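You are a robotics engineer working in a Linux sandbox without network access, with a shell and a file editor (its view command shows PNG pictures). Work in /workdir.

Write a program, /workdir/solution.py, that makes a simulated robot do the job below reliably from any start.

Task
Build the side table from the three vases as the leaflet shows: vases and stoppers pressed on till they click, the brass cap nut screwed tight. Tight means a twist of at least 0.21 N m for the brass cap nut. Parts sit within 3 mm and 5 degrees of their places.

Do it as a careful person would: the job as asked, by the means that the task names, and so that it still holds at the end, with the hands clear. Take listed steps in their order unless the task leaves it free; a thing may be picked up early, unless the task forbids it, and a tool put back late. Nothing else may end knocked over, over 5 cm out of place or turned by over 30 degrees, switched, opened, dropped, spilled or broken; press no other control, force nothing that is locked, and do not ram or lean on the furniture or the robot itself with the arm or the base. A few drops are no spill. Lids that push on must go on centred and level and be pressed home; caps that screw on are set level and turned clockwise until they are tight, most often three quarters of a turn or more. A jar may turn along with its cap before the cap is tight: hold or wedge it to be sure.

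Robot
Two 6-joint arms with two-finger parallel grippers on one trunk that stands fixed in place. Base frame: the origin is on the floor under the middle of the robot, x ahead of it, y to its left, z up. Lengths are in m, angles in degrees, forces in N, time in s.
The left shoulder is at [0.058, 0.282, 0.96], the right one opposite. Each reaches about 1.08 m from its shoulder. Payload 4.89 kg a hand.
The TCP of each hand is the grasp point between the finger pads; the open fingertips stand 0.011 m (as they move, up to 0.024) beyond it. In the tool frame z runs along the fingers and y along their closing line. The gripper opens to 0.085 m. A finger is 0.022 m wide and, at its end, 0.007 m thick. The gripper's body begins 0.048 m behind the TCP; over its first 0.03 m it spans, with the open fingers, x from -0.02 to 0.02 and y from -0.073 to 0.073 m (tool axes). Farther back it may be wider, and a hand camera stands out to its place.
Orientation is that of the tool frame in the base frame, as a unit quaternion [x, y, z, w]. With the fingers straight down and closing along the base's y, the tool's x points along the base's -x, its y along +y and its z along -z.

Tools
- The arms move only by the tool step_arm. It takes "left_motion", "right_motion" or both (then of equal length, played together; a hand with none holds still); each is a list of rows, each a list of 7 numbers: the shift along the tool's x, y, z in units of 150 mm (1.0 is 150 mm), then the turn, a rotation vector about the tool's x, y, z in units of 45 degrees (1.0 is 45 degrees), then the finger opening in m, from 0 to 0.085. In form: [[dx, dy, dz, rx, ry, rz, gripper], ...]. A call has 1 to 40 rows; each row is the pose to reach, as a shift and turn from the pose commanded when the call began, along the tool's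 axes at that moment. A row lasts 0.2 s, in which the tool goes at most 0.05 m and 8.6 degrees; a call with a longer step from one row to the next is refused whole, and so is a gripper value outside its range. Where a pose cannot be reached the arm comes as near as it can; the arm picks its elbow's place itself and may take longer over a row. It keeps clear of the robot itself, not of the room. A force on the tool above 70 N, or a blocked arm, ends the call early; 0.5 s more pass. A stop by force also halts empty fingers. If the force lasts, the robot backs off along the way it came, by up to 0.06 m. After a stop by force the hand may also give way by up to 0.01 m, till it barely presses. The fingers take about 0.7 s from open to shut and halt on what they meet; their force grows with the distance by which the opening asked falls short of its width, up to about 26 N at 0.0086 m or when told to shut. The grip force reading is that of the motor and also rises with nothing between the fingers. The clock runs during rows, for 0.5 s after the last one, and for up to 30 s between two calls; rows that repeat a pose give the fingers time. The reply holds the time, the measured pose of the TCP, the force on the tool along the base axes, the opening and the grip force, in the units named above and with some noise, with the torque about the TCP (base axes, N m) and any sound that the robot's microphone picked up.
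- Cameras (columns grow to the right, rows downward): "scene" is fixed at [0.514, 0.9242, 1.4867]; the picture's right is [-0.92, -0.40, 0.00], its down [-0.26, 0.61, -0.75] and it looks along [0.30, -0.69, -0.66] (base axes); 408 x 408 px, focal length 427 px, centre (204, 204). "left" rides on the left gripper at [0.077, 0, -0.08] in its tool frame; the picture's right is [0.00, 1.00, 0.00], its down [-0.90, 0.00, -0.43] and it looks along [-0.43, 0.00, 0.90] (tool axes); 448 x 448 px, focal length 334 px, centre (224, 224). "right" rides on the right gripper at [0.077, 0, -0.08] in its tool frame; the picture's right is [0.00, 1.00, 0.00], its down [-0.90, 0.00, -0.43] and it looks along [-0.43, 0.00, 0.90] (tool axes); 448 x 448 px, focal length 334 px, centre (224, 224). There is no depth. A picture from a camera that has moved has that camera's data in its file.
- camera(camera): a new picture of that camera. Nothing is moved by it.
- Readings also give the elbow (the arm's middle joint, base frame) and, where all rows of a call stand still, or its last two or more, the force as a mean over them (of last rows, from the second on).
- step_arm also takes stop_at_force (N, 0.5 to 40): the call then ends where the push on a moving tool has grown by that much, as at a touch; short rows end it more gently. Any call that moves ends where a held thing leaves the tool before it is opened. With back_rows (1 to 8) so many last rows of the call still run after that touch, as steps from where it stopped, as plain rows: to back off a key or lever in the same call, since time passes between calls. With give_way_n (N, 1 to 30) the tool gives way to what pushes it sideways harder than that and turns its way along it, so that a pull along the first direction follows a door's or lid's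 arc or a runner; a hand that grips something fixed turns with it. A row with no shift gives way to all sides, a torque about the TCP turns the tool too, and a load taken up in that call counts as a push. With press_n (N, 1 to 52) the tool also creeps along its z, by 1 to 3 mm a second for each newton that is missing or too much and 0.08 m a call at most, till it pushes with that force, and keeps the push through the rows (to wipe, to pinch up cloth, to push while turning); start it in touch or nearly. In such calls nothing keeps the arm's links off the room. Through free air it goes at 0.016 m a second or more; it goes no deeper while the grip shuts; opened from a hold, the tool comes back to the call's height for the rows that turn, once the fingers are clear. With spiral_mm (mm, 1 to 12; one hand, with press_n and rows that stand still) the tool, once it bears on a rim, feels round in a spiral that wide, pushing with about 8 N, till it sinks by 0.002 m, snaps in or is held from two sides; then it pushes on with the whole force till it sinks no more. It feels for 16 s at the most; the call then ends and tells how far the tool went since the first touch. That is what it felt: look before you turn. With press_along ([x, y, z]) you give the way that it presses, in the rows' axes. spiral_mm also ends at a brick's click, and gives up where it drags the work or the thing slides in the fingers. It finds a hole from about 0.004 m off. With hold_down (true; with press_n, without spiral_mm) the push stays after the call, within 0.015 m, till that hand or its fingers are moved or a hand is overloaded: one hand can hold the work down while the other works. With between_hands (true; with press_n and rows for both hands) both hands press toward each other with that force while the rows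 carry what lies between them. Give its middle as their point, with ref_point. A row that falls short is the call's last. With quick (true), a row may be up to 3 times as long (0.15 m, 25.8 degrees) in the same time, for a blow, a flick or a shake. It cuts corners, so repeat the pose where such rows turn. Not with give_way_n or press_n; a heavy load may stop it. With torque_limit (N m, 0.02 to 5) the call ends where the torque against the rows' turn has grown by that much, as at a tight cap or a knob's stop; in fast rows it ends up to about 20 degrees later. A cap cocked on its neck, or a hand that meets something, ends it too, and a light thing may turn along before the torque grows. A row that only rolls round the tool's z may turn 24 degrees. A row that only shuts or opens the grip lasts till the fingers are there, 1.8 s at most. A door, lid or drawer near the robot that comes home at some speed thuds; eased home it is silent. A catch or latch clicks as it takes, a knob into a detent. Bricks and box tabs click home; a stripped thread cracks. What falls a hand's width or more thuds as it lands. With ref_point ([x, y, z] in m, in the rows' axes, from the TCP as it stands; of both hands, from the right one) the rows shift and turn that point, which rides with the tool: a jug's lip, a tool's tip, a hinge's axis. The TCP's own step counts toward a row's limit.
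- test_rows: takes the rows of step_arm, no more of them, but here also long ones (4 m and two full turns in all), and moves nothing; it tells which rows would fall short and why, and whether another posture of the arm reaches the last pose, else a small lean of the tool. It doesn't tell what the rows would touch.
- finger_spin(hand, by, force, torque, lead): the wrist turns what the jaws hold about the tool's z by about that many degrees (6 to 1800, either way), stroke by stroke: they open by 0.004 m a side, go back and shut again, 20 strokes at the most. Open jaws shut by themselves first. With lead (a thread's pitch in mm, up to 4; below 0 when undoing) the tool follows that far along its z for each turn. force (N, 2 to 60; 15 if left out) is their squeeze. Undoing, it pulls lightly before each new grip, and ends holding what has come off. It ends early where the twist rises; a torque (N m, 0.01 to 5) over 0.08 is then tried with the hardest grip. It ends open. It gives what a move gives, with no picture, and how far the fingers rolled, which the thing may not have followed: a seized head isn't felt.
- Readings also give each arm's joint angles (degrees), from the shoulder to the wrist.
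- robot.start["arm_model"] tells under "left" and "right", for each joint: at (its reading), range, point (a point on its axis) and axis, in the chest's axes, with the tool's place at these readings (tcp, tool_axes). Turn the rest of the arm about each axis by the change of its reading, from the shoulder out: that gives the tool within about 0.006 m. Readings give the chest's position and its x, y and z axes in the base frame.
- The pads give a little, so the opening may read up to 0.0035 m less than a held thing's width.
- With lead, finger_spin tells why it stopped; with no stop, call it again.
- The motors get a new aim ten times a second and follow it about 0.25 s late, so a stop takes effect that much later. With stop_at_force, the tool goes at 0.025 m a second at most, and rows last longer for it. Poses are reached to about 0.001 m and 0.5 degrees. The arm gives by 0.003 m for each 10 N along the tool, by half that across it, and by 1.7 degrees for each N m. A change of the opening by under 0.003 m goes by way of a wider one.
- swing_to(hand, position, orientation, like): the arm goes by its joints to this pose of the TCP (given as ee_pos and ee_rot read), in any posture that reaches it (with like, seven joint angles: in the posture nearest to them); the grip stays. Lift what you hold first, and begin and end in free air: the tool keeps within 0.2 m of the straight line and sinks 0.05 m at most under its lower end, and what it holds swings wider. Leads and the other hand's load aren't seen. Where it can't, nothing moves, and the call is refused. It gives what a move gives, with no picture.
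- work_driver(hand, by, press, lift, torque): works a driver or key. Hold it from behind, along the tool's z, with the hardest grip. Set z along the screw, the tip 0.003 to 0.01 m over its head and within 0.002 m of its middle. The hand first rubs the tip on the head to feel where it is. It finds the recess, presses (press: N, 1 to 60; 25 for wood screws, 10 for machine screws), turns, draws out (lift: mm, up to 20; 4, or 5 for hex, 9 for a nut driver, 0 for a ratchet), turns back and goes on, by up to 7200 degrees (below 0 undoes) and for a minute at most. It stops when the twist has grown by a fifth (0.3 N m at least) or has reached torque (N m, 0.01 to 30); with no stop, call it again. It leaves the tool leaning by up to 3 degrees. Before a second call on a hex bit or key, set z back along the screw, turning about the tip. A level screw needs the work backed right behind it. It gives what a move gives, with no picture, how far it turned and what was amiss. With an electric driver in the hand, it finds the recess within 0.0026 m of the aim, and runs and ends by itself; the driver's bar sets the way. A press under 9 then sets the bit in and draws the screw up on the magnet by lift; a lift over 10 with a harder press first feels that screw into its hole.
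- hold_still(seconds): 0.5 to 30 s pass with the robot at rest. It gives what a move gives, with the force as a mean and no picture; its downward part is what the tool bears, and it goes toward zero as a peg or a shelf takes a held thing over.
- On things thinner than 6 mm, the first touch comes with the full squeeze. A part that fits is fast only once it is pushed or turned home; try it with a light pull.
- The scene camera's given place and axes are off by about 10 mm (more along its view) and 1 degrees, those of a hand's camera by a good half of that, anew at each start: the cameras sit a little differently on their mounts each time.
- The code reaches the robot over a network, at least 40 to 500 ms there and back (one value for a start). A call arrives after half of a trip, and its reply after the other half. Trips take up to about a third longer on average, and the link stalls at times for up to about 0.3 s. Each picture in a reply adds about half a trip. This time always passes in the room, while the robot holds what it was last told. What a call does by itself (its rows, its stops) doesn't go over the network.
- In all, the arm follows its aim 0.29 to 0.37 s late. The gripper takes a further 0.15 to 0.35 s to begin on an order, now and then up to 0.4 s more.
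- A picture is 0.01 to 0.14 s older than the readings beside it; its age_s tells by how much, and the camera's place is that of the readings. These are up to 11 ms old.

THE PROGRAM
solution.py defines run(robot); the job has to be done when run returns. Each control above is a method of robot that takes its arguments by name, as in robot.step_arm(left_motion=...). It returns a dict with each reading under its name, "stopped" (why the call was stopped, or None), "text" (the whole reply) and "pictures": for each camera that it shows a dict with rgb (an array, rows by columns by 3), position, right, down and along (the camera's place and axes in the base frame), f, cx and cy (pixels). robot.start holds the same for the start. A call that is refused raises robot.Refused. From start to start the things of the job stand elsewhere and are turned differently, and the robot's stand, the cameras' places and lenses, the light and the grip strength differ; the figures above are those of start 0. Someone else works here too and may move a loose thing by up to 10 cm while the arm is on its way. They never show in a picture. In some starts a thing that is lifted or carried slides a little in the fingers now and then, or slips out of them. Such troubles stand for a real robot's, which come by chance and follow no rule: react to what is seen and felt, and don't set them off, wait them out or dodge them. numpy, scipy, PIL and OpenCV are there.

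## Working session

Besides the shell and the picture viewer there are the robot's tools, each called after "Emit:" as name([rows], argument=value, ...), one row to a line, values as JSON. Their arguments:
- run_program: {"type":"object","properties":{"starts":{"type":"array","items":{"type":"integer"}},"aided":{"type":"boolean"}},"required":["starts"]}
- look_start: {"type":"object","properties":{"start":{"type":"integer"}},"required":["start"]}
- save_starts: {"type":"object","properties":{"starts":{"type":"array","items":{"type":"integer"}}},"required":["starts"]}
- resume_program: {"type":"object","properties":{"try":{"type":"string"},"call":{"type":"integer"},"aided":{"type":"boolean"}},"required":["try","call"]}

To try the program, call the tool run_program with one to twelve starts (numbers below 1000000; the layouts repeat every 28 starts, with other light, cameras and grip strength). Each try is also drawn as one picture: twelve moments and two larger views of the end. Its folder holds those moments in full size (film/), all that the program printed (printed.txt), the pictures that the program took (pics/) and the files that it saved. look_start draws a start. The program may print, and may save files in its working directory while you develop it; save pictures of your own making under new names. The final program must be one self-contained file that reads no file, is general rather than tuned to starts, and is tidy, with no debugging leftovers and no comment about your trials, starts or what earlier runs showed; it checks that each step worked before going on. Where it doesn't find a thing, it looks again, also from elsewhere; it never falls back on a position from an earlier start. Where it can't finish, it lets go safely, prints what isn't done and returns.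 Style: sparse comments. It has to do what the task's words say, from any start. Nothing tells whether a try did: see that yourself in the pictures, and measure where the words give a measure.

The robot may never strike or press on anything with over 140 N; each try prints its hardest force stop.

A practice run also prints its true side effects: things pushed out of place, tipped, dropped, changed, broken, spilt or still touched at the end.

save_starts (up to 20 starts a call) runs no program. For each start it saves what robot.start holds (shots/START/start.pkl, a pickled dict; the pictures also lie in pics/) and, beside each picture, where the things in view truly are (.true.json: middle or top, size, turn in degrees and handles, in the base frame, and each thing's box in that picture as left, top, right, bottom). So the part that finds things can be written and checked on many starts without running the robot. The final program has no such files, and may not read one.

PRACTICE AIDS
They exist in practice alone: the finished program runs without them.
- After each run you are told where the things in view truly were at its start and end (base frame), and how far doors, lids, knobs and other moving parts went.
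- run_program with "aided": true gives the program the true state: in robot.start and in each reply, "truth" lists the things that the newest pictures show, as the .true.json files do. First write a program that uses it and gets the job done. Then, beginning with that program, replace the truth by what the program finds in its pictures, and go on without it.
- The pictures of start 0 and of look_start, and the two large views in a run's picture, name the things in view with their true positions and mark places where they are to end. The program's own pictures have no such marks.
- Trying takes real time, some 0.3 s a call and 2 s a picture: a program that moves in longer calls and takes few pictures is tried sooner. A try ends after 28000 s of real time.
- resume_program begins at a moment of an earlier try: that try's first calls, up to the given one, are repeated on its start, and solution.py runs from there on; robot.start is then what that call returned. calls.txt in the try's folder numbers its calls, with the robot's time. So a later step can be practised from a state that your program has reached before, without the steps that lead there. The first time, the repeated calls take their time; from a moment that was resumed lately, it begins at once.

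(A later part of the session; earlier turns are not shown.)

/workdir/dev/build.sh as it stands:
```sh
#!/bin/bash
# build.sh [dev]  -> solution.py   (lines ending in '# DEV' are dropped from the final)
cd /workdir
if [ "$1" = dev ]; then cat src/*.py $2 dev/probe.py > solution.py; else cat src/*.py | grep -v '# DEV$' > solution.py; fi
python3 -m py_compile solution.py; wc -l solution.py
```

```bash
cd /workdir; cat src/d_vision.py src/e_plan.py
```

```text
def ramp(value, zero, one):
    return np.clip((value - zero) / (one - zero), 0, 1)


def sample(image, pixels):
    shape = pixels.shape[:-1] + image.shape[2:]
    if not pixels.size:
        return np.zeros(shape)
    places = pixels.reshape(len(pixels), -1, 2).astype(np.float32)
    return cv2.remap(image, places, None, cv2.INTER_LINEAR, borderMode=cv2.BORDER_REPLICATE).reshape(shape)


class Picture:
    """A hand camera's picture; the arm's mount correction is applied to its given pose."""

    def __init__(self, arm, shot):
        self.arm = arm
        self.place = np.array(shot["position"], float)
        self.axes = np.column_stack([shot["right"], shot["down"], shot["along"]])
        self.focal, self.centre = shot["f"], np.array([shot["cx"], shot["cy"]]) - 0.5
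        self.rgb = cv2.GaussianBlur(np.asarray(shot["rgb"], np.float32) / 255, (0, 0), 0.7)
        self.tones = self.rgb @ np.float32([[33, 70, 35], [33, -70, 35], [33, 0, -70]])
        self.fingers = [box for box in arm.boxes() + arm.other.boxes() if ((box - self.place) @ self.axes[:, 2]).min() > 0.02]

    @property
    def eye(self):
        return self.place + self.axes @ self.arm.mount[:3]

    def project(self, points):
        seen = (points - self.eye) @ (self.axes @ turn(self.arm.mount[3:]))
        return self.centre + self.focal * seen[..., :2] / seen[..., 2:].clip(0.01)

    def shows(self, point):
        return (np.abs(self.project(point) - self.centre) < self.centre).all()

    def clear_of(self, shells, margin=2):
        """Mask of the pixels that neither the fingers nor the given shells cover."""
        mask = np.zeros(self.rgb.shape[:2], np.float32)
        mask[3:-3, 3:-3] = 1
        for shell in [*self.fingers, *shells]:
            hull = cv2.convexHull(self.project(shell).round().astype(np.int32))
            cv2.fillConvexPoly(mask, hull, 0)
        return cv2.erode(mask, cv2.getStructuringElement(cv2.MORPH_ELLIPSE, (2 * margin + 1,) * 2))

    def colours(self):
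        """How well each pixel suits each colour, judged against the work surface."""
        logs = np.log(self.rgb + 0.016)
        tint = np.dstack([logs[..., 0] - logs[..., 1], logs[..., 1] - logs[..., 2], logs[..., 1]])
        usual = np.array([0.06, 0.11, -0.45])
        pixels = self.project(grid((0.66, 0.9), (-0.3, 0.6), 0.01, TABLE))
        spots = sample(tint, pixels)[sample(self.clear_of([]), pixels) > 0.5]
        spots = spots[(np.abs(spots - usual) < [0.1, 0.1, 0.4]).all(-1)]
        if len(spots) > 80:
            tint += usual - np.median(spots, 0)
        red, yellow, light = np.moveaxis(tint, -1, 0)
        return {
            "white": ramp(red + yellow, 0.12, 0.06) * ramp(red, -0.2, -0.1) * ramp(light, -0.85, -0.6),
            "teal": ramp(red, -0.04, -0.25),
            "yellow": ramp(yellow, 0.2, 0.45) * ramp(yellow - 1.8 * red, 0, 0.15),
            "wood": ramp(red, 0.11, 0.2) * ramp(yellow - 1.8 * red, 0.1, -0.05),
        }

    def outline(self, part, others):
        """The part's visible edges: points in its own frame and their normals in the picture."""
        shells = [thing.world(shell) for thing in [part, *others] for shell in thing.shells]
        depths = [np.linalg.norm(shell.mean(0) - self.eye) for shell in shells]
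        points, normals = [np.zeros((0, 3))], [np.zeros((0, 2))]
        for own, shell, depth in zip(part.shells, shells, depths):
            pixels = self.project(shell)
            loop = cv2.convexHull(pixels.astype(np.float32), returnPoints=False)[:, 0]
            loop = np.r_[loop, loop[0]]
            run = np.r_[0, np.linalg.norm(np.diff(pixels[loop], axis=0), axis=1).cumsum()]
            if run[-1] < 45:
                continue
            stations = np.linspace(0, run[-1], int(np.clip(run[-1] / 4, 16, 120)), endpoint=False)
            edge = np.column_stack([np.interp(stations, run, column) for column in own[loop].T])
            pixels = self.project(part.world(edge))
            along = unit(np.roll(pixels, -1, 0) - np.roll(pixels, 1, 0))
            shown = sample(self.clear_of([s for s, d in zip(shells, depths) if d < depth]), pixels) > 0.5
            points.append(edge[shown])
            normals.append(along[shown, ::-1] * [1, -1])
        return np.concatenate(points), np.concatenate(normals)

    def contrast(self, pixels, normals, span=0.75):
        change = sample(self.tones, pixels + span * normals) - sample(self.tones, pixels - span * normals)
        return np.linalg.norm(change, axis=-1)


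def grid(xs, ys, step, z):
    x, y = np.meshgrid(np.arange(*xs, step), np.arange(*ys, step), indexing="ij")
    return np.stack([x, y, np.full_like(x, z)], -1)


class Edges:
    """The picture's edges that lie within reach of a part's outline."""

    def __init__(self, picture, part, others, reach):
        self.picture, self.part = picture, part
        self.points, self.normals = picture.outline(part, others)
        pixels = picture.project(part.world(self.points))
        offsets = np.arange(-reach - 0.5, reach + 0.6, 0.5)
        normals = self.normals[:, None]
        contrast = np.mean([picture.contrast(pixels[:, None] + offsets[:, None] * normals
                                             + side * normals[..., ::-1] * [1, -1], normals) for side in (-1, 1)], 0)
        before, middle, after = contrast[:, :-2], contrast[:, 1:-1], contrast[:, 2:]
        peaks = (middle > before) * (middle >= after) * middle / (middle + 6)
        best = np.arange(len(pixels)), (peaks * np.exp(-0.5 * (offsets[1:-1] / reach) ** 2)).argmax(1)
        vertex = (after - before)[best] / (2 * middle - before - after)[best].clip(1e-3)
        self.found = pixels + (offsets[1:-1][best[1]] + 0.25 * vertex.clip(-1, 1))[:, None] * self.normals
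        askew = picture.contrast(self.found, self.normals[:, ::-1] * [1, -1]) / middle[best].clip(0.1)
        self.weights = ramp(peaks[best], 0.15, 0.45) * ramp(askew, 0.8, 0.4)

    def misses(self, foot, axes):
        return dot(self.picture.project(foot + self.points @ axes.T) - self.found, self.normals)

    def hits(self):
        part, picture = self.part, self.picture
        margin = 0.4 + 0.0003 * picture.focal / np.linalg.norm(part.world(self.points) - picture.eye, axis=1)
        return self.weights * ramp(np.abs(self.misses(part.foot, part.axes)) / margin, 2, 1)


def softened(misses, scale):
    return np.sign(misses) * scale * np.sqrt(np.log1p((misses / scale) ** 2))


def slide(part, pictures, others, shifts, turns=((0, 0, 0),)):
    """Moves the part by that shift and turn about its waist which puts most of its outline on edges."""
    waist = part.waist * UP
    angles = np.linalg.norm(turns, axis=1)
    shifts, turns = np.reshape(shifts, (-1, 3)), turn(np.array(turns, float)) @ part.axes
    score = np.zeros((len(shifts), len(turns)))
    for picture in pictures:
        points, normals = picture.outline(part, others)
        placed = part.world(waist) + shifts[:, None, None] + (points - waist) @ turns.transpose(0, 2, 1)
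        pixels = picture.project(placed)
        contrast = (picture.contrast(pixels, normals, 1.2) - picture.contrast(pixels, normals[:, ::-1] * [1, -1], 1.2)).clip(0)
        score += (contrast / (contrast + 5)).sum(-1)
    score *= 1 - 3 * np.linalg.norm(shifts, axis=1)[:, None] - 0.3 * angles
    shift, axes = np.unravel_index(score.argmax(), score.shape)
    part.foot, part.axes = part.world(waist) + shifts[shift] - turns[axes] @ waist, turns[axes]


def refine(part, pictures, others, freedom):
    """Fits the outline to the edges and returns the share of it that they bear out.

    Each row of freedom is a likely shift and turn of the part about its waist.
    """
    waist = part.waist * UP
    pivot, upright = part.world(waist), part.axes

    def posed(amounts):
        change = amounts @ freedom
        axes = turn(change[3:]) @ upright
        return pivot + change[:3] - axes @ waist, axes

    def cost(amounts):
        return np.concatenate([amounts, *(e.weights * softened(e.misses(*posed(amounts)), reach / 4) for e in edges)])

    amounts = np.zeros(len(freedom))
    for reach in (5, 3, 2, 2):
        edges = [Edges(picture, part, others, reach) for picture in pictures]
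        amounts = least_squares(cost, amounts, max_nfev=12).x
        part.foot, part.axes = posed(amounts)
    hits = np.concatenate([e.hits() for e in edges])
    return hits.sum() / max(len(hits), 20)


def likeness(part, picture, others, feet):
    """How well the colours suit the part standing at these places, and the share of it in view."""
    clear = picture.clear_of([thing.world(shell) for thing in others for shell in thing.shells])
    colour = picture.colours[part.colour] * clear
    inside, outside = (picture.project(feet[..., None, :] + revolved([(part.belly, k * part.radius) for k in rings], 12))
                       for rings in ((0.6, 0.85), (1.3,)))
    shown = sample(clear, inside).mean(-1)
    return (sample(colour, inside).mean(-1) - 0.7 * sample(colour, outside).mean(-1)) / np.maximum(shown, 0.5), shown


def track(part, picture, others, within):
    """Fits a standing part near its supposed place; returns the share of its outline that is borne out."""
    step = 1.5 * np.linalg.norm(part.world(part.seat * UP) - picture.eye) / picture.focal
    slide(part, [picture], others, grid((-within, within), (-within, within), step, 0))
    slack = 0.0005 if picture.arm.mount.any() else 0.01
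    return refine(part, [picture], others, np.diag([0.01, 0.01, slack / 2, slack, slack, 0])[:5])


def stands(part, picture, others, update=True):
    """Tells whether the part still stands where it was last seen."""
    last = part.foot
    sure = track(part, picture, others, 0.005)
    note('spot' if update else 'review', part.name, round(sure, 2), off(part))  # DEV
    there = sure > 0.42 and np.linalg.norm(part.foot - last) < 0.005
    part.stand(part.foot if there and update else last)
    return there


def spot(part, picture, others, within):
    """Like track, but the colour has to suit as well."""
    return track(part, picture, others, within) * ramp(likeness(part, picture, others, part.foot)[0], 0, 0.4)


def search(part, pictures, others, near):
    """Looks for a standing part all over the work surface; tells whether it was found."""
    feet = grid((0.5, 1.2), (-0.55, 0.75), max(part.radius / 8, 0.005), part.rest)
    guesses = []
    for picture in pictures:
        score = likeness(part, picture, others, feet)[0]
        for _ in range(3):
            foot = feet.reshape(-1, 3)[score.argmax()]
            if score.max() > 0.25 and all(np.linalg.norm(foot - guess) > 0.012 for guess in guesses):
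                guesses.append(foot)
            score[np.linalg.norm(feet - foot, axis=-1) < 1.5 * part.radius] = 0
    best, last = (SURE, None), part.foot
    for guess in guesses:
        fits = []
        for picture in pictures:
            part.stand(guess)
            if likeness(part, picture, others, guess)[1] > 0.45 and picture.shows(part.world(part.seat * UP)):
                fits.append((spot(part, picture, others, 0.025), part.foot))
        if fits:
            scores = [score for score, _ in fits]
            score = (max(scores) + sum(scores) / (len(scores) + 0.3)) / 2
            score -= 0.1 * ramp(np.linalg.norm(guess[:2] - near[:2]), 0.15, 0.6)
            if score > best[0]:
                best = score, fits[np.argmax(scores)][1]
    part.stand(last if best[1] is None else best[1])
    return best[1] is not None


def calibrate(arms, pictures, parts):
    """Fits the cameras' mounts and the standing parts' places to all pictures at once."""
    spread = np.tile([0.005] * 3 + [0.01] * 3, len(arms))
    feet = [part.foot for part in parts]
    sightings, edges = [], []
    for picture, (part, foot) in itertools.product(pictures, zip(parts, feet)):
        others = [other for other in parts if other is not part]
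        if likeness(part, picture, others, foot)[1] > 0.3 and spot(part, picture, others, 0.03) > SURE:
            sightings.append((picture, part, others))
            edges.append(Edges(picture, part, others, 2))
        part.stand(foot)

    def cost(values):
        for arm, mount in zip(arms, (values[:len(spread)] * spread).reshape(-1, 6)):
            arm.mount = mount
        for part, foot, shift in zip(parts, feet, values[len(spread):].reshape(-1, 2)):
            part.foot = foot + 0.02 * np.r_[shift, 0]
        return np.concatenate([values, *(e.weights * softened(e.misses(e.part.foot, e.part.axes), scale) for e in edges)])

    values = np.zeros(len(spread) + 2 * len(parts))
    for scale in (4, 1, 0.5):
        values = least_squares(cost, values, max_nfev=12).x
        misfit = np.median(np.abs(cost(values)))
        edges = [Edges(*sighting, 2.5) for sighting in sightings]
    return misfit


def hand_spheres(width):
    """Spheres x, y, z, radius that cover the gripper and its camera, in the tool frame."""
    half, tip = width / 2, fingertip(width)
    side = np.array([(.005, half + .003, tip - .006, .007), (-.005, half + .003, tip - .006, .007),
                     (0, half + .005, tip - .022, .012), (0, half + .01, tip - .042, .015),
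                     (0, .028 + half / 2, -.06, .026), (.08, .012, -.09, .03)])
    return np.r_[side, side * [1, -1, 1, 1], [(0, 0, -.09, .04), (0, 0, -.135, .047), (0, 0, -.19, .047)]]


def wide(part):
    return min(part.girth + 0.026, OPEN)


def grasp_pose(part, foot, yaw, tilt, roll):
    """The pose whose pads meet the part at its waist, with the fingertips clear of what is below."""
    pose = np.r_[foot + part.waist * UP, yaw, tilt, roll]
    return shifted(pose, -(0.019 if part.waist < 0.02 else 0.008) * frame(pose)[:, 2])


def view_pose(target, distance, yaw, tilt, roll):
    pose = np.r_[target, yaw, tilt, roll]
    return shifted(pose, -frame(pose) @ (CAMERA + distance * GAZE))


class Room:
    """The known things, and the choice of poses and routes that keep clear of them."""

    def __init__(self, arms, tower):
        self.arms, self.tower = arms, tower
        self.parts, self.leaflet = [], []

    def fence_leaflet(self):
        """Closes the strip behind the base and the top, as far as no part stands in it."""
        x, y = self.tower.foot[:2] + [0.21, -0.07]
        free = max([y] + [part.foot[1] + part.radius + 0.08 for part in self.parts if part.foot[0] > x - 0.1])
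        self.leaflet = [(x, along, 0.06, TABLE, TABLE + 0.3) for along in np.arange(free, y + 0.57, 0.08)]

    def others(self, part):
        return [other for other in self.parts if other is not part]

    def spheres(self, arm, poses, wrist, width):
        joints, spare, links = arm.solve(poses, wrist)
        local = hand_spheres(width)
        if arm.held:
            rim = revolved([(0, 0.5 * arm.held.radius), (arm.held.belly, arm.held.radius)], 10)
            local = np.r_[local, np.c_[arm.held_foot + rim @ arm.held_axes.T, np.zeros(len(rim))]]
        centres = poses[:, None, :3] + local[:, :3] @ frame(poses).transpose(0, 2, 1)
        return np.concatenate([centres, links], 1), np.r_[local[:, 3], [0.055] * links.shape[1]], joints, spare

    def cylinders(self, arm, ignore):
        """Upright cylinders x, y, radius, bottom, top round everything the arm must avoid.

        Work on a part is planned without that part and without the other arm, which will make way.
        """
        found = list(self.leaflet)
        for part in self.parts:
            if part is not ignore and part is not arm.held:
                x, y, z = part.foot
                found += [(x, y, max(a[1], b[1]) + 0.001, z + a[0], z + b[0])
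                          for lump in part.lumps for a, b in zip(lump, lump[1:])]
        if not ignore:
            other = arm.other
            centres, radii, *_ = self.spheres(other, other.pose[None], other.wrist, other.width)
            found += [(x, y, r, z - r, z + r) for (x, y, z), r in zip(centres[0], radii + 0.02)]
        return np.array(found)

    def risk(self, arm, poses, ignore=None, wrist=None, width=None):
        """A cost for each pose; BLOCKED or more means out of reach or in collision."""
        poses, wrist = np.array(poses, float), wrist or arm.wrist
        centres, radii, joints, spare = self.spheres(arm, poses.reshape(-1, 6), wrist, width or arm.width)
        cx, cy, cr, bottom, top = self.cylinders(arm, ignore).T
        x, y, z = centres.transpose(2, 0, 1)[..., None]
        aside, above = np.hypot(x - cx, y - cy) - cr, np.maximum(bottom - z, z - top)
        gaps = np.minimum(np.hypot(aside.clip(0), above.clip(0)).min(-1),
                          np.hypot((0.55 - x).clip(0), (z - TABLE).clip(0))[..., 0]) - radii
        joints[:, 4] *= wrist
        margin = np.minimum(joints - Arm.LOW, Arm.HIGH - joints).min(1)
        cost = (ramp(gaps, 0.03, 0) ** 2).sum(1) + ramp(spare, 0.04, 0.01) + ramp(margin, 8, 0)
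        cost += ramp((centres[..., 2] - radii).min(1) - TABLE, 0.15, 0.08)
        cost += 2 * BLOCKED * (ramp(gaps.min(1), 0.003, -0.003) + 10 * ((spare < 0.006) | (margin < 0)))
        return cost.reshape(poses.shape[:-1])

    def best(self, arm, poses, **options):
        costs = self.risk(arm, poses, **options) + np.linspace(0, 0.5, len(poses))
        if costs.min() >= BLOCKED:
            raise Trouble(f"the {arm.side} arm has no clear pose")
        return np.array(poses[costs.argmin()], float)

    def toll(self, arm, start, goal):
        """The mean risk of a straight move, which may leave a tight spot but not enter one."""
        risk = self.risk(arm, [start, *sampled([start, goal], 0.02)])
        blocked = risk[:-1] >= BLOCKED
        return np.inf if (blocked[1:] > blocked[:-1]).any() else risk.mean()

    def route(self, arm, goal):
        """The cheapest way over stops that lie above and behind both ends."""
        start, stops = arm.pose, []
        high = max(start[2], goal[2])
        for pose in (start, goal):
            for x, z in itertools.product((pose[0], pose[0] - 0.08, 0.65, 0.55),
                                          (pose[2] + 0.05, pose[2] + 0.12, high, high + 0.12, high + 0.22)):
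                place = [min(x, pose[0]), pose[1], z]
                stops.append(np.r_[place, pose[3] + arm.bearing(place) - arm.bearing(pose), pose[4:]])
        stops = np.unique(stops, axis=0)
        stops = np.r_[[start, goal], stops[self.risk(arm, stops) < BLOCKED]]
        costs = np.linalg.norm((stops[:, None] - stops) * [1, 1, 1, .001, .001, .001], axis=-1) + 0.03
        tried = set()
        while True:
            totals, before = dijkstra(costs, indices=0, return_predecessors=True)
            if np.isinf(totals[1]):
                raise Trouble(f"the {arm.side} arm has no clear route")
            chain = [1]
            while chain[0]:
                chain.insert(0, before[chain[0]])
            legs = set(zip(chain, chain[1:])) - tried
            if not legs:
                return stops[chain[1:]]
            tried |= legs
            for a, b in legs:
                costs[a, b] *= 1 + 3 * self.toll(arm, stops[a], stops[b])

    def yaws(self, arm, place):
        return arm.bearing(place) + np.array(sorted(range(-100, 101, 5), key=abs))

    def grasp_yaw(self, part, foot, arm, tilt, roll):
        """The cost and the yaw of the best way to grip the part on the work surface."""
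        yaws = self.yaws(arm, foot)
        poses = [[shifted(grasp_pose(part, foot, yaw, tilt, roll), rise * UP) for rise in (0, 0.05, 0.15)] for yaw in yaws]
        costs = self.risk(arm, poses, part, 1, wide(part)).sum(1) + np.linspace(0, 1.5, len(yaws))
        return costs.min(), yaws[costs.argmin()]

    def standoff(self, part, yaw):
        """Where the held part waits so that the hand's camera sees past it to the tower."""
        return self.tower.world((self.tower.seat + 0.035) * UP) - (0.075 + 0.6 * part.waist) * heading(yaw)

    def seat_yaw(self, part, arm, tilt, roll):
        """The cost and the yaw of the best way to bring the part onto the tower."""
        seat = self.tower.place_for(part)
        yaws = self.yaws(arm, seat)
        poses = [[grasp_pose(part, foot, yaw, tilt, roll)
                  for foot in (seat + 0.012 * UP, seat + 0.05 * UP, self.standoff(part, yaw))] for yaw in yaws]
        costs = self.risk(arm, poses, part, 1, wide(part)).sum(1) + np.linspace(0, 1.5, len(yaws))
        return costs.min(), yaws[costs.argmin()]

    def stroke(self, nut, arm, tilt):
        """The first and last yaw of the longest clockwise stroke about the tower's axis."""
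        seat = self.tower.place_for(nut)
        ends = []
        for way in (1, -1):
            yaws = arm.bearing(seat) + way * np.arange(0, 81, 2.5)
            poses = [[grasp_pose(nut, seat + rise * UP, yaw, tilt, 0) for rise in (0.012, 0.045)] for yaw in yaws]
            free = np.cumprod(self.risk(arm, poses, nut, 1, wide(nut)).max(1) < BLOCKED).sum()
            ends.append(yaws[max(free - 2, 0)])
        return ends

    def plan(self, part, seat_costs):
        """The hold (arm, tilt, roll) to pick the part with, and a spot to pass it on at, if one is needed."""
        holds = [(arm, tilt, roll) for arm in self.arms for tilt in TILTS for roll in (180 * arm.sign, -180 * arm.sign)]
        picks = {hold: self.grasp_yaw(part, part.foot, *hold)[0] for hold in {*holds, *seat_costs}}
        plans = [(picks[hold] + cost, hold, None) for hold, cost in seat_costs.items()]
        if min(cost for cost, *_ in plans) >= BLOCKED:
            first = min(holds, key=lambda hold: picks[hold] + abs(hold[1] - 45) / 10)
            for aside in grid((-0.12, 0.05), (-0.3, -0.1), 0.04, 0).reshape(-1, 3):
                spot = np.r_[max(self.tower.foot[0] + aside[0], 0.65), self.tower.foot[1] + aside[1], TABLE]
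                if all(np.linalg.norm((other.foot - spot)[:2]) > other.radius + part.radius + 0.025
                       for other in self.others(part)):
                    onward = min(cost + self.grasp_yaw(part, spot, *hold)[0] if cost < BLOCKED else cost
                                 for hold, cost in seat_costs.items())
                    plans.append((picks[first] + self.grasp_yaw(part, spot, *first)[0] + onward, first, spot))
        cost, hold, spot = min(plans, key=lambda plan: plan[0])
        note('plan', part.name, round(cost, 1), hold[0].side, hold[1:], spot)  # DEV
        if cost >= BLOCKED:
            raise Trouble(f"no hand can get at the {part.name}")
        return hold, spot
```

```bash
cd /workdir; cat src/f_steps.py
```

```text
class Builder:
    def __init__(self, robot):
        self.rig = Rig(robot)
        self.left, self.right = self.arms = self.rig.arms
        self.tower, *_, self.top, self.nut = self.kit = kit()
        self.room = Room(self.arms, self.tower)
        self.todo = self.kit[1:]
        self.worker = self.home = None

    def build(self):
        self.survey()
        for part in list(self.todo):
            state(self)  # DEV
            step = {self.top: self.lay_top, self.nut: self.screw_nut}.get(part, self.press_on)
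            self.rig.sounds = ""
            for _ in range(ATTEMPTS):
                try:
                    step(part)
                    break
                except Trouble as trouble:
                    print(f"{part.name}: {trouble}")
                    note('TROUBLE', trouble)  # DEV
                    self.let_go()
            else:
                raise Trouble(f"gave up on the {part.name}")
            self.tower.join(part)
            self.room.parts.remove(part)
            self.todo.remove(part)

    # Getting about

    def travel(self, arm, goal):
        if arm.go(*self.room.route(arm, goal), step=0.03 if arm.held else 0.04):
            raise Trouble(f"the {arm.side} arm was stopped on its way")

    def creep(self, arm, goal):
        if arm.go(goal, step=0.01, stop_at_force=5):
            raise Trouble(f"the {arm.side} hand met something")

    def park(self, arm):
        place = np.array([0.52, 0.05 + 0.55 * arm.sign, 1.15])
        self.turn_wrist(arm, 1)
        if np.linalg.norm(arm.place - place) > 0.03:
            self.travel(arm, np.r_[place, arm.bearing(place), 35, np.clip(arm.angles[2], -150, 150)])

    def turn_wrist(self, arm, wrist):
        """Swings between the usual posture and the one that lets the hand lie level and low."""
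        place = np.array([0.56, 0.52 * arm.sign, 1.1])
        poses = {1: np.r_[place, 10 * arm.sign, 60, -90], -1: np.r_[place, 10 * arm.sign, 86, 90]}
        if arm.wrist != wrist:
            self.travel(arm, poses[-wrist])
            arm.swing(poses[wrist], wrist)

    # Looking

    def view(self, arm, target, distance, tilt, roll):
        way = np.sign(roll) or arm.sign
        poses = [view_pose(target, distance + more, arm.bearing(target) + way * by, tilt, roll)
                 for more in (0, 0.06, -0.05, 0.12) for by in (20, 30, 40, 10, 55, 0)]
        self.travel(arm, self.room.best(arm, poses))
        return arm.picture()

    def watch(self, arm, target, distance=0.3):
        """Points the free hand's camera at a place from its own side."""
        poses = [view_pose(target, distance + more, arm.bearing(target) + by, tilt, 180 * np.sign(by))
                 for more, tilt in ((0, 82), (0.03, 85), (0.06, 88), (0.05, 70))
                 for by in -arm.sign * np.array([30, 20, 40, 50, -15, -25])]
        self.turn_wrist(arm, 1)
        self.travel(arm, self.room.best(arm, poses))

    def pictures(self):
        return [arm.picture() for arm in self.arms if arm.wrist > 0]

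    def survey(self):
        """Finds all parts and learns how the hand cameras sit on their mounts."""
        pictures = self.pictures()
        for arm, y in ((self.left, 0.36), (self.right, -0.1)):
            arm.go(np.array([0.66, y, 1.2, 0, 0, 0]))
            pictures.append(arm.picture())
        self.tower.stand([0.8, 0.2])
        self.gather([self.top, self.tower], pictures)
        self.room.fence_leaflet()
        for arm, aside in ((self.left, 0.1), (self.right, -0.25)):
            target = self.tower.foot + [0, aside, 0.02]
            for ahead, *sight in ((0, 0.42, 25, 0), (-0.03, 0.38, 10, -90), (0.05, 0.4, 70, -180), (0.03, 0.36, 40, -180)):
                with contextlib.suppress(Trouble):
                    pictures.append(self.view(arm, target + [ahead, 0, 0], *sight))
            self.park(self.left)
        self.gather(self.kit, pictures)
        for part in self.kit:
            if part not in self.room.parts:
                part.stand(self.tower.foot + [0, 0.27 if part is self.top else -0.25, 0])
                pictures += self.find(part)
                self.room.parts.append(part)
        for arm in (self.right, self.left):
            self.park(arm.other)
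            for sight in ((0.2, 65, -180), (0.19, 20, -90), (0.19, 15, 0)):
                with contextlib.suppress(Trouble):
                    pictures.append(self.view(arm, self.tower.world(self.tower.seat * UP), *sight))
        misfit = calibrate(self.arms, pictures, self.kit)
        note('calibrated', misfit, [a.mount for a in self.arms], [off(p) for p in self.kit])  # DEV
        if misfit > 0.4:
            raise Trouble("the pictures do not agree with each other")
        self.room.fence_leaflet()

    def gather(self, parts, pictures):
        # Glare can turn any stopper white, so the white one is sought last.
        for part in sorted(parts, key=lambda part: (part.name == "white stopper", -part.radius)):
            if part not in self.room.parts and search(part, pictures, self.room.parts, self.tower.foot):
                self.room.parts.append(part)

    def look_down(self, place, tilt, roll):
        arm = self.left if place[1] > self.tower.foot[1] else self.right
        self.park(arm.other)
        self.turn_wrist(arm, 1)
        arm.opening = OPEN
        return self.view(arm, np.r_[place[:2], TABLE], 0.42, tilt, roll if arm.angles[2] > 0 else -roll)

    def find(self, part):
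        """Looks for a part from one place after another; returns the pictures."""
        pictures, last = [], part.foot
        part.stand(last)
        for aside, tilt, roll in (((0, 0), 45, 180), ((0, 0), 10, 90), ((0, -0.15), 50, 180), ((0, 0.15), 50, 180),
                                  ((-0.12, 0), 10, 90), ((0.1, -0.3), 60, 180), ((0, 0.3), 30, 90)):
            with contextlib.suppress(Trouble):
                pictures.append(self.look_down(last[:2] + aside, tilt, roll))
                if len(pictures) > 1 and search(part, pictures, self.room.others(part), last):
                    note('found', part.name, off(part))  # DEV
                    return pictures
        raise Trouble(f"the {part.name} is nowhere to be seen standing")

    def review(self, part):
        """Checks that the part and its neighbours stand where they did, and finds those that do not."""
        part.stand(part.foot)
        picture = self.look_down(part.foot, 45, 180)
        for thing in self.todo:
            others = self.room.others(thing)
            shown = thing is part or likeness(thing, picture, others, thing.foot)[1] > 0.9
            if shown and not stands(thing, picture, others, update=False):
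                self.find(thing)

    def follow_part(self, picture, part):
        if not stands(part, picture, self.room.others(part)):
            raise Trouble("it is not where it was")

    def follow_tower(self, pictures):
        """Fits the tower in the pictures; returns how far it was from where it was thought to be."""
        tower, others = self.tower, self.room.others(self.tower)
        last = tower.foot
        for attempt in range(2):
            tower.stand(tower.foot)
            slide(tower, pictures, others, grid((-0.008, 0.008), (-0.008, 0.008), 0.001, 0))
            sure = refine(tower, pictures, others, np.diag([0.01, 0.01, 0.0002, 0.001, 0.001, 0])[:5])
            note('tower', round(sure, 2), off(tower), tower.world(tower.seat * UP))  # DEV
            if sure > 0.45:
                return np.linalg.norm(tower.foot - last)
            tower.stand(last)
            if attempt or not search(tower, pictures, others, last):
                self.let_go()
                self.find(tower)
                raise Trouble("the base was not where it had been")

    def measure_hold(self, arm, pictures):
        """Fits the held part in the pictures; returns how far its foot was from where it was thought to be."""
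        part, others = arm.held, self.room.others(arm.held)
        last, across = part.foot, arm.axes[:, 1]
        if part is self.top:
            slide(part, pictures, others, np.outer(np.linspace(-0.012, 0.008, 21), UP),
                  np.outer(np.linspace(-0.1, 0.1, 21), arm.axes[:, 0]))
            slide(part, pictures, others, grid((-0.03, 0.03), (-0.03, 0.03), 0.001, 0))
            freedom = np.diag([0.01, 0.01, 0.003, 0.02, 0.02, 0])[:5]
        else:
            ahead = unit(np.cross(across, UP))
            shifts = [a * ahead - b * UP for a in np.linspace(-0.012, 0.012, 31) for b in np.linspace(-0.003, 0.012, 11)]
            angles = np.linspace(-0.2, 0.2, 31 if part.waist > 0.05 else 7)
            slide(part, pictures, others, shifts, np.outer(angles, across))
            slide(part, pictures, others, np.zeros(3), np.outer(angles / 2, ahead))
            freedom = np.array([[*0.005 * ahead, 0, 0, 0], [*0.001 * across, 0, 0, 0], [*0.003 * UP, 0, 0, 0],
                                [0, 0, 0, *0.03 * across], [0, 0, 0, *0.01 * ahead]])
        sure = refine(part, pictures, others, freedom)
        note('hold', part.name, round(sure, 2), 'moved', (part.foot - last) * 1000, 'tilt', np.degrees(part.axes[:2, 2]), off(part))  # DEV
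        if sure < 0.4:
            arm.carry_along()
            raise Trouble("it cannot be made out in the fingers")
        arm.take(part)
        return np.linalg.norm((part.foot - last)[:2])

    def on_tower(self, part, arm):
        """Looks whether a part that was let go over the tower rests on it, and fits its height."""
        seat, last = self.tower.place_for(part), part.foot
        if np.linalg.norm((last - seat)[:2]) > 0.03:
            return False
        self.park(arm.other)
        self.watch(arm, seat + part.belly * UP)
        pictures, others = [arm.picture()], self.room.others(part)
        part.foot, part.axes = seat, np.eye(3)
        slide(part, pictures, others, np.outer(np.arange(-0.001, 0.011, 0.0005), UP))
        sure = refine(part, pictures, others, np.diag([0.0003, 0.0003, 0.003, 0.005, 0.005, 0])[:5])
        note('on tower', part.name, round(sure, 2), self.height_over(part), off(part))  # DEV
        return sure > 0.45

    def height_over(self, part):
        return part.foot[2] - self.tower.place_for(part)[2]

    # Picking up and putting down

    def close_on(self, arm, part):
        arm.grip(0)
        if abs(arm.width - part.girth) > 0.004:
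            raise Trouble("the fingers did not close on it")
        arm.take(part)

    def hover(self, arm, part, pose):
        self.park(arm.other)
        arm.opening = wide(part)
        self.travel(arm, pose)
        self.worker = arm

    def pick(self, part, hold):
        arm = hold[0]
        angles = self.room.grasp_yaw(part, part.foot, *hold)[1], *hold[1:]
        self.hover(arm, part, grasp_pose(part, part.foot + 0.09 * UP, *angles))
        self.follow_part(arm.picture(), part)
        for rise in (0.045, 0, 0):
            self.creep(arm, grasp_pose(part, part.foot + rise * UP, *angles))
            self.follow_part(arm.picture(), part)
            if np.linalg.norm(grasp_pose(part, part.foot, *angles)[:3] - arm.place) < 0.0012:
                break
        self.home = part.foot
        self.close_on(arm, part)
        arm.go(shifted(arm.pose, 0.03 * UP), step=0.01)

    def put_down(self, arm, spot, yaw):
        part = arm.held
        self.travel(arm, arm.carrying(spot + 0.03 * UP, yaw))
        arm.go(arm.carrying(spot - 0.005 * UP), step=0.003, stop_at_force=2)
        self.release(arm, part)
        part.stand(spot)

    def release(self, arm, part):
        arm.grip(wide(part))
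        self.worker = None
        away = -0.07 * heading(arm.angles[0]) if part is self.top else 0.045 * UP
        with contextlib.suppress(Trouble):
            arm.go(shifted(arm.pose, away), step=0.02)

    def fetch(self, part, seat_costs):
        """Gets the part into a hand that can fit it; returns that arm."""
        self.review(part)
        hold, spot = self.room.plan(part, seat_costs)
        if spot is not None:
            self.pick(part, hold)
            self.put_down(hold[0], spot, self.room.grasp_yaw(part, spot, *hold)[1])
            self.review(part)
            hold, spot = self.room.plan(part, seat_costs)
        self.pick(part, hold)
        return hold[0]

    def let_go(self):
        """Frees the working hand; what it holds stays on the tower if it is caught there, or else goes back."""
        arm, part = self.worker, self.todo[0]
        if arm and arm.held and np.linalg.norm(part.foot - self.tower.place_for(part)) > ENGAGED:
            with contextlib.suppress(Trouble):
                self.creep(arm, shifted(arm.pose, 0.02 * UP))
            with contextlib.suppress(Trouble):
                self.park(arm.other)
                yaw = 0 if part is self.top else self.room.grasp_yaw(part, self.home, arm, *arm.angles[1:])[1]
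                if arm.held:
                    self.put_down(arm, self.home, yaw)
            if arm.held:
                raise Trouble(f"the {part.name} cannot be put down")
        if self.worker:
            self.release(arm, part)

    # Fitting

    def lower(self, arm, gap, touch):
        """Lines the held part up over the tower and lets it down until it has caught."""
        part = arm.held
        for harder in (0, 2, 4):
            for _ in range(4):
                arm.go(arm.carrying(self.tower.place_for(part) + gap * UP), step=0.02)
                if self.measure_hold(arm, self.pictures()) < 0.0015:
                    break
            arm.go(arm.carrying(self.tower.place_for(part) + gap * UP),
                   arm.carrying(self.tower.place_for(part) - 0.005 * UP), step=0.003, stop_at_force=touch + harder)
            note('lowered', part.name, self.height_over(part), off(part))  # DEV
            if self.height_over(part) < ENGAGED:
                return
            self.creep(arm, shifted(arm.pose, 0.012 * UP))
            self.follow_tower(self.pictures())
        raise Trouble("it does not go on")

    def push(self, arm, force):
        """Pushes the held part down, giving way sideways."""
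        for _ in range(10):
            felt = arm.read("force")
            if felt[2] > force or self.height_over(arm.held) < -0.005:
                return
            arm.nudge(np.r_[0.0001 * felt[:2], -0.003])

    def clicked(self):
        return "snap" in self.rig.sounds.rpartition("pop")[2]

    def press_on(self, part):
        seats = {hold: self.room.seat_yaw(part, *hold) for hold in itertools.product(self.arms, TILTS, (180, -180))}
        costs = {(arm, tilt, roll): cost + abs(tilt - 45) / 5 + (roll * arm.sign > 0)
                 for (arm, tilt, roll), (cost, _) in seats.items()}
        if self.on_tower(part, self.left):
            arm, *angles = hold = min(costs, key=costs.get)
            self.hover(arm, part, grasp_pose(part, part.foot + 0.05 * UP, seats[hold][1], *angles))
        else:
            arm = self.fetch(part, costs)
            for _ in range(3):
                yaw = self.room.seat_yaw(part, arm, *arm.angles[1:])[1]
                self.travel(arm, arm.carrying(self.room.standoff(part, yaw), yaw))
                self.watch(arm.other, self.tower.place_for(part) + part.belly * UP)
                pictures = self.pictures()
                self.measure_hold(arm, pictures)
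                if self.follow_tower(pictures) < 0.01:
                    break
                self.park(arm.other)
            self.lower(arm, 0.028, 5)
            self.push(arm, 9)
        # The fingers may rest on the part below, so they take hold higher up to press again.
        for force in (14, 21):
            if not self.clicked():
                arm.grip(wide(part))
                part.foot, part.axes = self.tower.place_for(part) + 0.002 * UP, np.eye(3)
                self.creep(arm, grasp_pose(part, part.foot + 0.005 * UP, *arm.angles))
                self.close_on(arm, part)
                self.push(arm, force)
                note('REGRIP', self.rig.sounds)  # DEV
        note('pressed', self.rig.sounds, self.height_over(part), off(part))  # DEV
        if not self.clicked():
            raise Trouble("it did not click home")
        self.release(arm, part)

    def lay_top(self, top):
        left, right = self.arms

        def rim(out):
            return np.r_[top.foot + [-0.112 - out, 0, 0.013], 0, 86, 90]

        if not self.on_tower(top, right):
            self.review(top)
            self.turn_wrist(left, -1)
            self.hover(left, top, shifted(rim(0.07), 0.01 * UP))
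            self.watch(right, top.foot, 0.42)
            for out in (0.04, 0, 0):
                self.follow_part(right.picture(), top)
                if np.linalg.norm(left.place - rim(0)[:3]) > 0.003:
                    self.creep(left, rim(out))
            self.home = top.foot
            self.close_on(left, top)
            left.go(shifted(left.pose, 0.04 * UP), step=0.01)
            self.measure_hold(left, self.pictures())
            self.watch(right, self.tower.place_for(top))
            self.follow_tower(self.pictures())
            over = self.tower.place_for(top) + 0.05 * UP
            self.travel(left, self.room.best(left, [left.carrying(over, left.bearing(over) - by) for by in (10, 20, 0, 30)]))
            self.measure_hold(left, self.pictures())
            self.lower(left, 0.031, 2)
            self.release(left, top)
            if not self.on_tower(top, right):
                raise Trouble("it does not lie on the tower")
        if self.height_over(top) > 0.003:
            raise Trouble("it is not down on the stopper")

    def screw_nut(self, nut):
        left, right = self.arms
        strokes = {tilt: self.room.stroke(nut, left, tilt) for tilt in (15, 20, 25, 30, 35)}
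        costs = {(left, tilt, 0): 2000 / max(first - last, 1) + tilt / 20 for tilt, (first, last) in strokes.items()}
        tilt = min(costs, key=costs.get)[1]
        if self.on_tower(nut, right):
            height = self.height_over(nut)
            self.hover(left, nut, grasp_pose(nut, nut.foot + 0.04 * UP, np.mean(strokes[tilt]), tilt, 0))
            self.creep(left, shifted(left.pose, -0.036 * UP))
        else:
            self.fetch(nut, costs)
            first, last = self.room.stroke(nut, left, left.angles[1])
            seat = self.tower.place_for(nut)
            self.travel(left, left.carrying(seat + 0.035 * UP, max(last, left.bearing(seat) - 20)))
            self.watch(right, seat)
            pictures = self.pictures()
            self.measure_hold(left, pictures)
            self.follow_tower(pictures)
            self.lower(left, 0.018, 3)
            self.park(right)
            height = self.start_thread(left, first, last)
        self.tighten(left, height, tilt, *strokes[tilt])
        self.release(left, nut)
        if 'SHORT' in globals(): return self.on_tower(nut, right)  # DEV
        if not self.on_tower(nut, right) or self.height_over(nut) > 0.003:
            raise Trouble("it is not down on the top")

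    def wind(self, arm, yaw):
        """Turns the held nut about its axis to this yaw; tells whether it resisted."""
        foot, start = np.r_[self.tower.place_for(self.nut)[:2], self.nut.foot[2]], arm.angles[0]
        path = [arm.carrying(foot - PITCH * max(start - angle, 0) / 360 * UP, angle) for angle in arc(start, yaw)]
        return arm.go(*path, settle=0, torque_limit=0.2)

    def start_thread(self, arm, first, last):
        """Turns the nut on until a light pull does not lift it; returns how far it still has to go down."""
        for _ in range(3):
            self.push(arm, 2)
            self.wind(arm, first)
            self.push(arm, 2)
            if not self.wind(arm, last):
                arm.nudge((0.002 + 0.0006 * arm.read("force")[2]) * UP)
                pull = arm.rest()[2]
                note('pull', pull, off(self.nut))  # DEV
                if pull < -2:
                    arm.nudge(-0.002 * UP)
                    return THREAD - PITCH * (first - last) / 360
        self.wind(arm, (first + last) / 2)
        self.creep(arm, shifted(arm.pose, 0.015 * UP))
        raise Trouble("its thread does not take")

    def twist(self, arm):
        """The torque about the tower's axis with which the nut resists being turned clockwise."""
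        lever = arm.place - self.tower.place_for(self.nut)
        force = arm.rest()
        return (arm.read("torque") + np.cross(lever, force))[2]

    def tighten(self, arm, height, tilt, first, last):
        nut, seat = self.nut, self.tower.place_for(self.nut)
        while height > -0.004:
            arm.grip(nut.girth + 0.014)
            nut.foot, nut.axes = seat + max(height, 0) * UP, np.eye(3)
            arm.go(*(grasp_pose(nut, nut.foot + 0.003 * UP, yaw, tilt, 0) for yaw in arc(arm.angles[0], first)))
            arm.go(grasp_pose(nut, nut.foot, first, tilt, 0))
            self.close_on(arm, nut)
            while arm.angles[0] > last + 1 and self.wind(arm, last):
                twists = []
                while arm.angles[0] > last - 3 and (len(twists) < 5 or twists[-1] > 0.1):
                    arm.go(arm.carrying(nut.foot, arm.angles[0] - 1.5))
                    twists.append((self.twist(arm) + self.twist(arm)) / 2)
                    note('twist', twists[-1], off(nut))  # DEV
                    if twists[-1] > 0.29 or len(twists) > 8 and min(twists[-4:]) > 0.24:
                        print(f"The cap nut holds a twist of {twists[-1]:.2f} N m.")
                        return
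            height -= PITCH * (first - arm.angles[0]) / 360
            note('stroke', height, off(nut))  # DEV
            if 'SHORT' in globals(): return  # DEV
        raise Trouble("it does not get tight")


def run(robot):
    builder = Builder(robot)
    try:
        builder.build()
        print("The side table is built.")
    except Trouble as trouble:
        print(f"Stopped: {trouble}. Not fitted: {', '.join(part.name for part in builder.todo)}.")
        with contextlib.suppress(Trouble):
            builder.let_go()
    for arm in builder.arms:
        with contextlib.suppress(Trouble):
            if not arm.held:
                builder.park(arm)
```

```bash
cd /workdir; cat dev/probe.py dev/short.py dev/resume.sh dev/big.py dev/log.sh dev/seg.sh dev/sub.py; cat dev/vis.py
```

```text
import pickle as _pk, zlib as _zl, time as _tm
np.set_printoptions(suppress=True, precision=4, linewidth=200)
class _Spy:
    def __init__(s, robot):
        s._r = robot; s.start = robot.start; s.Refused = robot.Refused; s.n = 0; s.last = {}; s.truth = {}; s.d = 'left'
        s.f = open('log.txt', 'w'); s.keep('start', {}, robot.start)
    def keep(s, name, kw, r):
        r = {**{k: v for k, v in s.last.items() if k.startswith(('left_', 'right_', 'clock'))}, **r}; s.last = r
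        if r['pictures']:
            _pk.dump(r, open('shot%03d.pkl' % s.n, 'wb'))
        s.truth = {**getattr(s, 'truth', {}), **{t['name']: t for t in r.get('truth', [])}}
        d = 'left' if 'left_motion' in kw or 'left' in (kw.get('hand'), kw.get('camera')) else 'right'
        if name == 'hold_still': d = s.d
        s.d = d
        o = {k: (len(v) if 'motion' in k else v) for k, v in kw.items() if k not in ('ref_point', 'position', 'orientation', 'like')}
        x = {k: str(v)[:150] for k, v in r.items() if not k.startswith(('left_', 'right_', 'chest', 'stopped')) and 'joints allow' not in k and k not in ('text', 'pictures', 'truth', 'clock', 'arm_model')}
        print(s.n, r['clock'], name, o, r[d + '_ee_pos'], 'F', r[d + '_force'], 'T', r[d + '_torque'], 'w', r[d + '_grip_width'], (r['stopped'] or '')[:90], x or '', file=s.f, flush=True)
    def __getattr__(s, name):
        def call(**kw):
            r = getattr(s._r, name)(**kw); s.n += 1; s.keep(name, kw, r); return r
        return call
def note(*a):
    print('   #', *a, file=_spy.f, flush=True)
def true(name):
    t = _spy.truth.get(name)
    return (t['centre'], t['tilt'], t['foot_top_z'][0]) if t else ''
_run = run
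def run(robot):
    global _spy
    _spy = _Spy(robot); t = _tm.process_time()
    _run(_spy)
    note('cpu', _tm.process_time() - t)
def off(p):
    t = _spy.truth.get({'base': 'round table base', 'oak top': 'oak table top', 'cap nut': 'brass cap nut'}.get(p.name, p.name))
    if not t: return np.round(p.foot, 4).tolist()
    h = 0.046 if p.name == 'base' else max(l[:, 0].max() for l in p.lumps)
    return 'err', np.round((p.world(h / 2 * UP) - t['centre']) * 1000, 1).tolist(), t['tilt'], t['yaw']
import json as _js
def state(b):
    st = dict(call=_spy.n, mounts=[a.mount.tolist() for a in b.arms], angles=[a.angles.tolist() for a in b.arms], openings=[a.opening for a in b.arms],
              feet=[p.foot.tolist() for p in b.kit], todo=len(b.todo), z=0)
    print(_js.dumps(st), file=open('states.txt', 'a'))
def _restore(b):
    st = RESUME
    for a, m, an, o in zip(b.arms, st['mounts'], st['angles'], st['openings']):
        a.mount, a.angles, a.opening = np.array(m), np.array(an), o
    for p, f in zip(b.kit, st['feet']): p.foot = np.array(f)
    b.todo = b.kit[-st['todo']:]
    for p in b.kit[1:-st['todo']]: b.tower.join(p)
    b.room.parts += [b.tower] + b.todo
    b.room.fence_leaflet()
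if 'RESUME' in globals(): Builder.survey = _restore
SHORT = 1
#!/bin/bash
# resume.sh rundir todo  -> dev build that resumes with so many parts left; prints the call number
cd /workdir; l=$(grep "\"todo\": $2," $1/states.txt | tail -1); echo "RESUME = $l" > /tmp/resume.py; dev/build.sh dev "/tmp/resume.py $3"; echo $l | cut -c1-15
import sys,re,glob,numpy as np
# prints notes whose error vs truth or whose in-hand move is large
for d in sorted(glob.glob('/workdir/runs/'+sys.argv[1]+'*')):
    print('==',d.split('/')[-1])
    for l in open(d+'/log.txt'):
        if '#' not in l:
            if re.search('thud|pop|crack|left the|slip',l): print(l[:230].strip())
            continue
        l=re.sub(r'\s+',' ',l).strip(' #').replace("('err', ",'').replace('stopper','st'); l=re.sub(r'(\.\d\d)\d+',r'\1',l)
        e=re.search(r'\[([-\d.]+), ([-\d.]+), ([-\d.]+)\], (\d+)',l); m=re.search(r'moved \[([^\]]+)\]',l)
        bad=bool(re.search('TROUBLE|REGRIP|found',l))
        if e and 'calibrated' not in l:
            x=np.array(e.groups(),float); bad|=np.hypot(*x[:2])>1.6 or abs(x[2])>2.5 or x[3]>3
        if m: bad|=np.abs(np.array(m.group(1).split(),float)).max()>2.5
        if bad: print('  ',l[:150])
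#!/bin/bash
# log.sh [rundir] [pattern]
cd /workdir; d=${1:-$(ls -d runs/* | tail -1)}; grep '#' $d/log.txt | grep -v float64 | grep -E "${2:-.}" | sed 's/^ *# //; s/stopper/st/; s/yellow/y/; s/white/w/; s/teal/t/; s/(.err., //; s/  */ /g' | sed -E 's/(\.[0-9]{4})[0-9]+/\1/g' | cut -c1-${3:-170}
#!/bin/bash
# seg.sh run from to : compact log between calls
awk -v a=$2 -v b=$3 '$1 ~ /^[0-9]+$/ {n=$1} n>=a && n<=b' /workdir/runs/$1/log.txt | sed -E "s/ camera \{'camera': '(.)[a-z]*'.*/ cam \1/; s/step_arm \{'(.)[a-z]*_motion': /\1/; s/\('err', //; s/  */ /g; s/(\.[0-9]{4})[0-9]+/\1/g; s/ T \[[^]]*\]//; s/'stop_at_force'/saf/; s/\(.{4,5} hand\)//" | cut -c1-${4:-170}
def sub(f,a,b):
    f='/workdir/src/'+{'a':'a_head','b':'b_arm','c':'c_parts','d':'d_vision','e':'e_plan','f':'f_steps'}.get(f,f)+'.py'
    s=open(f).read(); assert s.count(a)==1,(f,a,s.count(a)); open(f,'w').write(s.replace(a,b))
import sys,pickle,glob,functools,time,re; sys.path.insert(0,'/workdir/dev')
from layouts import layout
from mont import mont
for _f in sorted(glob.glob('/workdir/src/*.py')): exec(compile(open(_f).read(),_f,'exec'))
np.set_printoptions(suppress=True,precision=2,linewidth=200)
TN={'base':'round table base','oak top':'oak table top','cap nut':'brass cap nut'}
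class FakeRig: readings={}
def arms():
    rig=FakeRig(); rig.readings={}; rig.arms=Arm(rig,'left'),Arm(rig,'right'); return dict(zip(('left','right'),rig.arms))
def load(files,A):
    out=[]
    for f in files:
        r=pickle.load(open(f,'rb')); A['left'].rig.readings=r
        for c,p in r['pictures'].items():
            if c!='scene': q=Picture(A[c],p); q.file=f; q.reply=r; out.append(q)
    return out
def true_kit(start):
    T=layout(start%28); K=kit()
    for p in K:
        t=T.get(TN.get(p.name,p.name))
        if t: p.foot=np.r_[t['centre'][:2],p.rest]
    return [p for p in K if p.foot is not None]
def draw(pic,parts,s=2):
    im=cv2.resize((pic.rgb*255).clip(0,255).astype(np.uint8),None,fx=s,fy=s,interpolation=cv2.INTER_CUBIC)
    for f in pic.fingers: cv2.polylines(im,[cv2.convexHull(((pic.project(f)+.5)*s).astype(np.int32))],True,(0,80,255))
    for p in parts:
        pts,n=pic.outline(p,[o for o in parts if o is not p])
        for u,v in (pic.project(p.world(pts))+.5)*s-.5: im[int(v):int(v)+2,int(u):int(u)+2]=(255,0,0)
    return im
def startof(d): return int(re.search(r'start(\d+)',d).group(1))
def note(*a): pass
def edgeview(q,p,others,s=2,crop=(84,168,364,448)):
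    im=cv2.resize((q.rgb*255).clip(0,255).astype(np.uint8),None,fx=s,fy=s,interpolation=cv2.INTER_CUBIC)
    for f in q.fingers: cv2.polylines(im,[cv2.convexHull(((q.project(f)+.5)*s).astype(np.int32))],True,(0,80,255))
    e=Edges(q,p,others,2); hit=e.hits()
    for (u,v),h in zip((q.project(p.world(e.points))+.5)*s-.5,hit): im[int(v):int(v)+2,int(u):int(u)+2]=(0,255,0) if h>.5 else (255,0,0)
    return im[crop[1]*s:crop[3]*s,crop[0]*s:crop[2]*s]
def shots_before(d,pat):
    out=[];last=[]
    for l in open(d+'/log.txt'):
        if ' camera ' in l: last.append('%s/shot%03d.pkl'%(d,int(l.split()[0])))
        if '#' in l and re.search(pat,l): out.append(last[-1])
    return out
import json
def mounted(d):
    A=arms(); st=json.loads(open(d+'/states.txt').readline())
    for a,m in zip(('left','right'),st['mounts']): A[a].mount=np.array(m)
    K=kit()
    for p,f in zip(K,st['feet']): p.foot=np.array(f)
    return A,K
def show(ims,name='/tmp/v.png',cols=None):
    cols=cols or len(ims); h=max(i.shape[0] for i in ims); w=max(i.shape[1] for i in ims)
    out=np.zeros((h*-(-len(ims)//cols),w*cols,3),np.uint8)
    for k,i in enumerate(ims): out[k//cols*h:k//cols*h+i.shape[0],k%cols*w:k%cols*w+i.shape[1]]=i
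    cv2.imwrite(name,out[...,::-1])
```

View /workdir/start0/pics/000_scene.png

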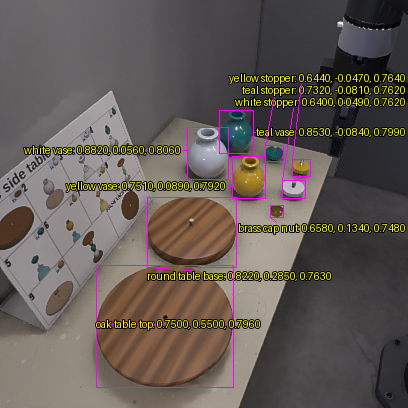

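```bash
cd /workdir; dev/build.sh dev
```

```text
1258 solution.py
```

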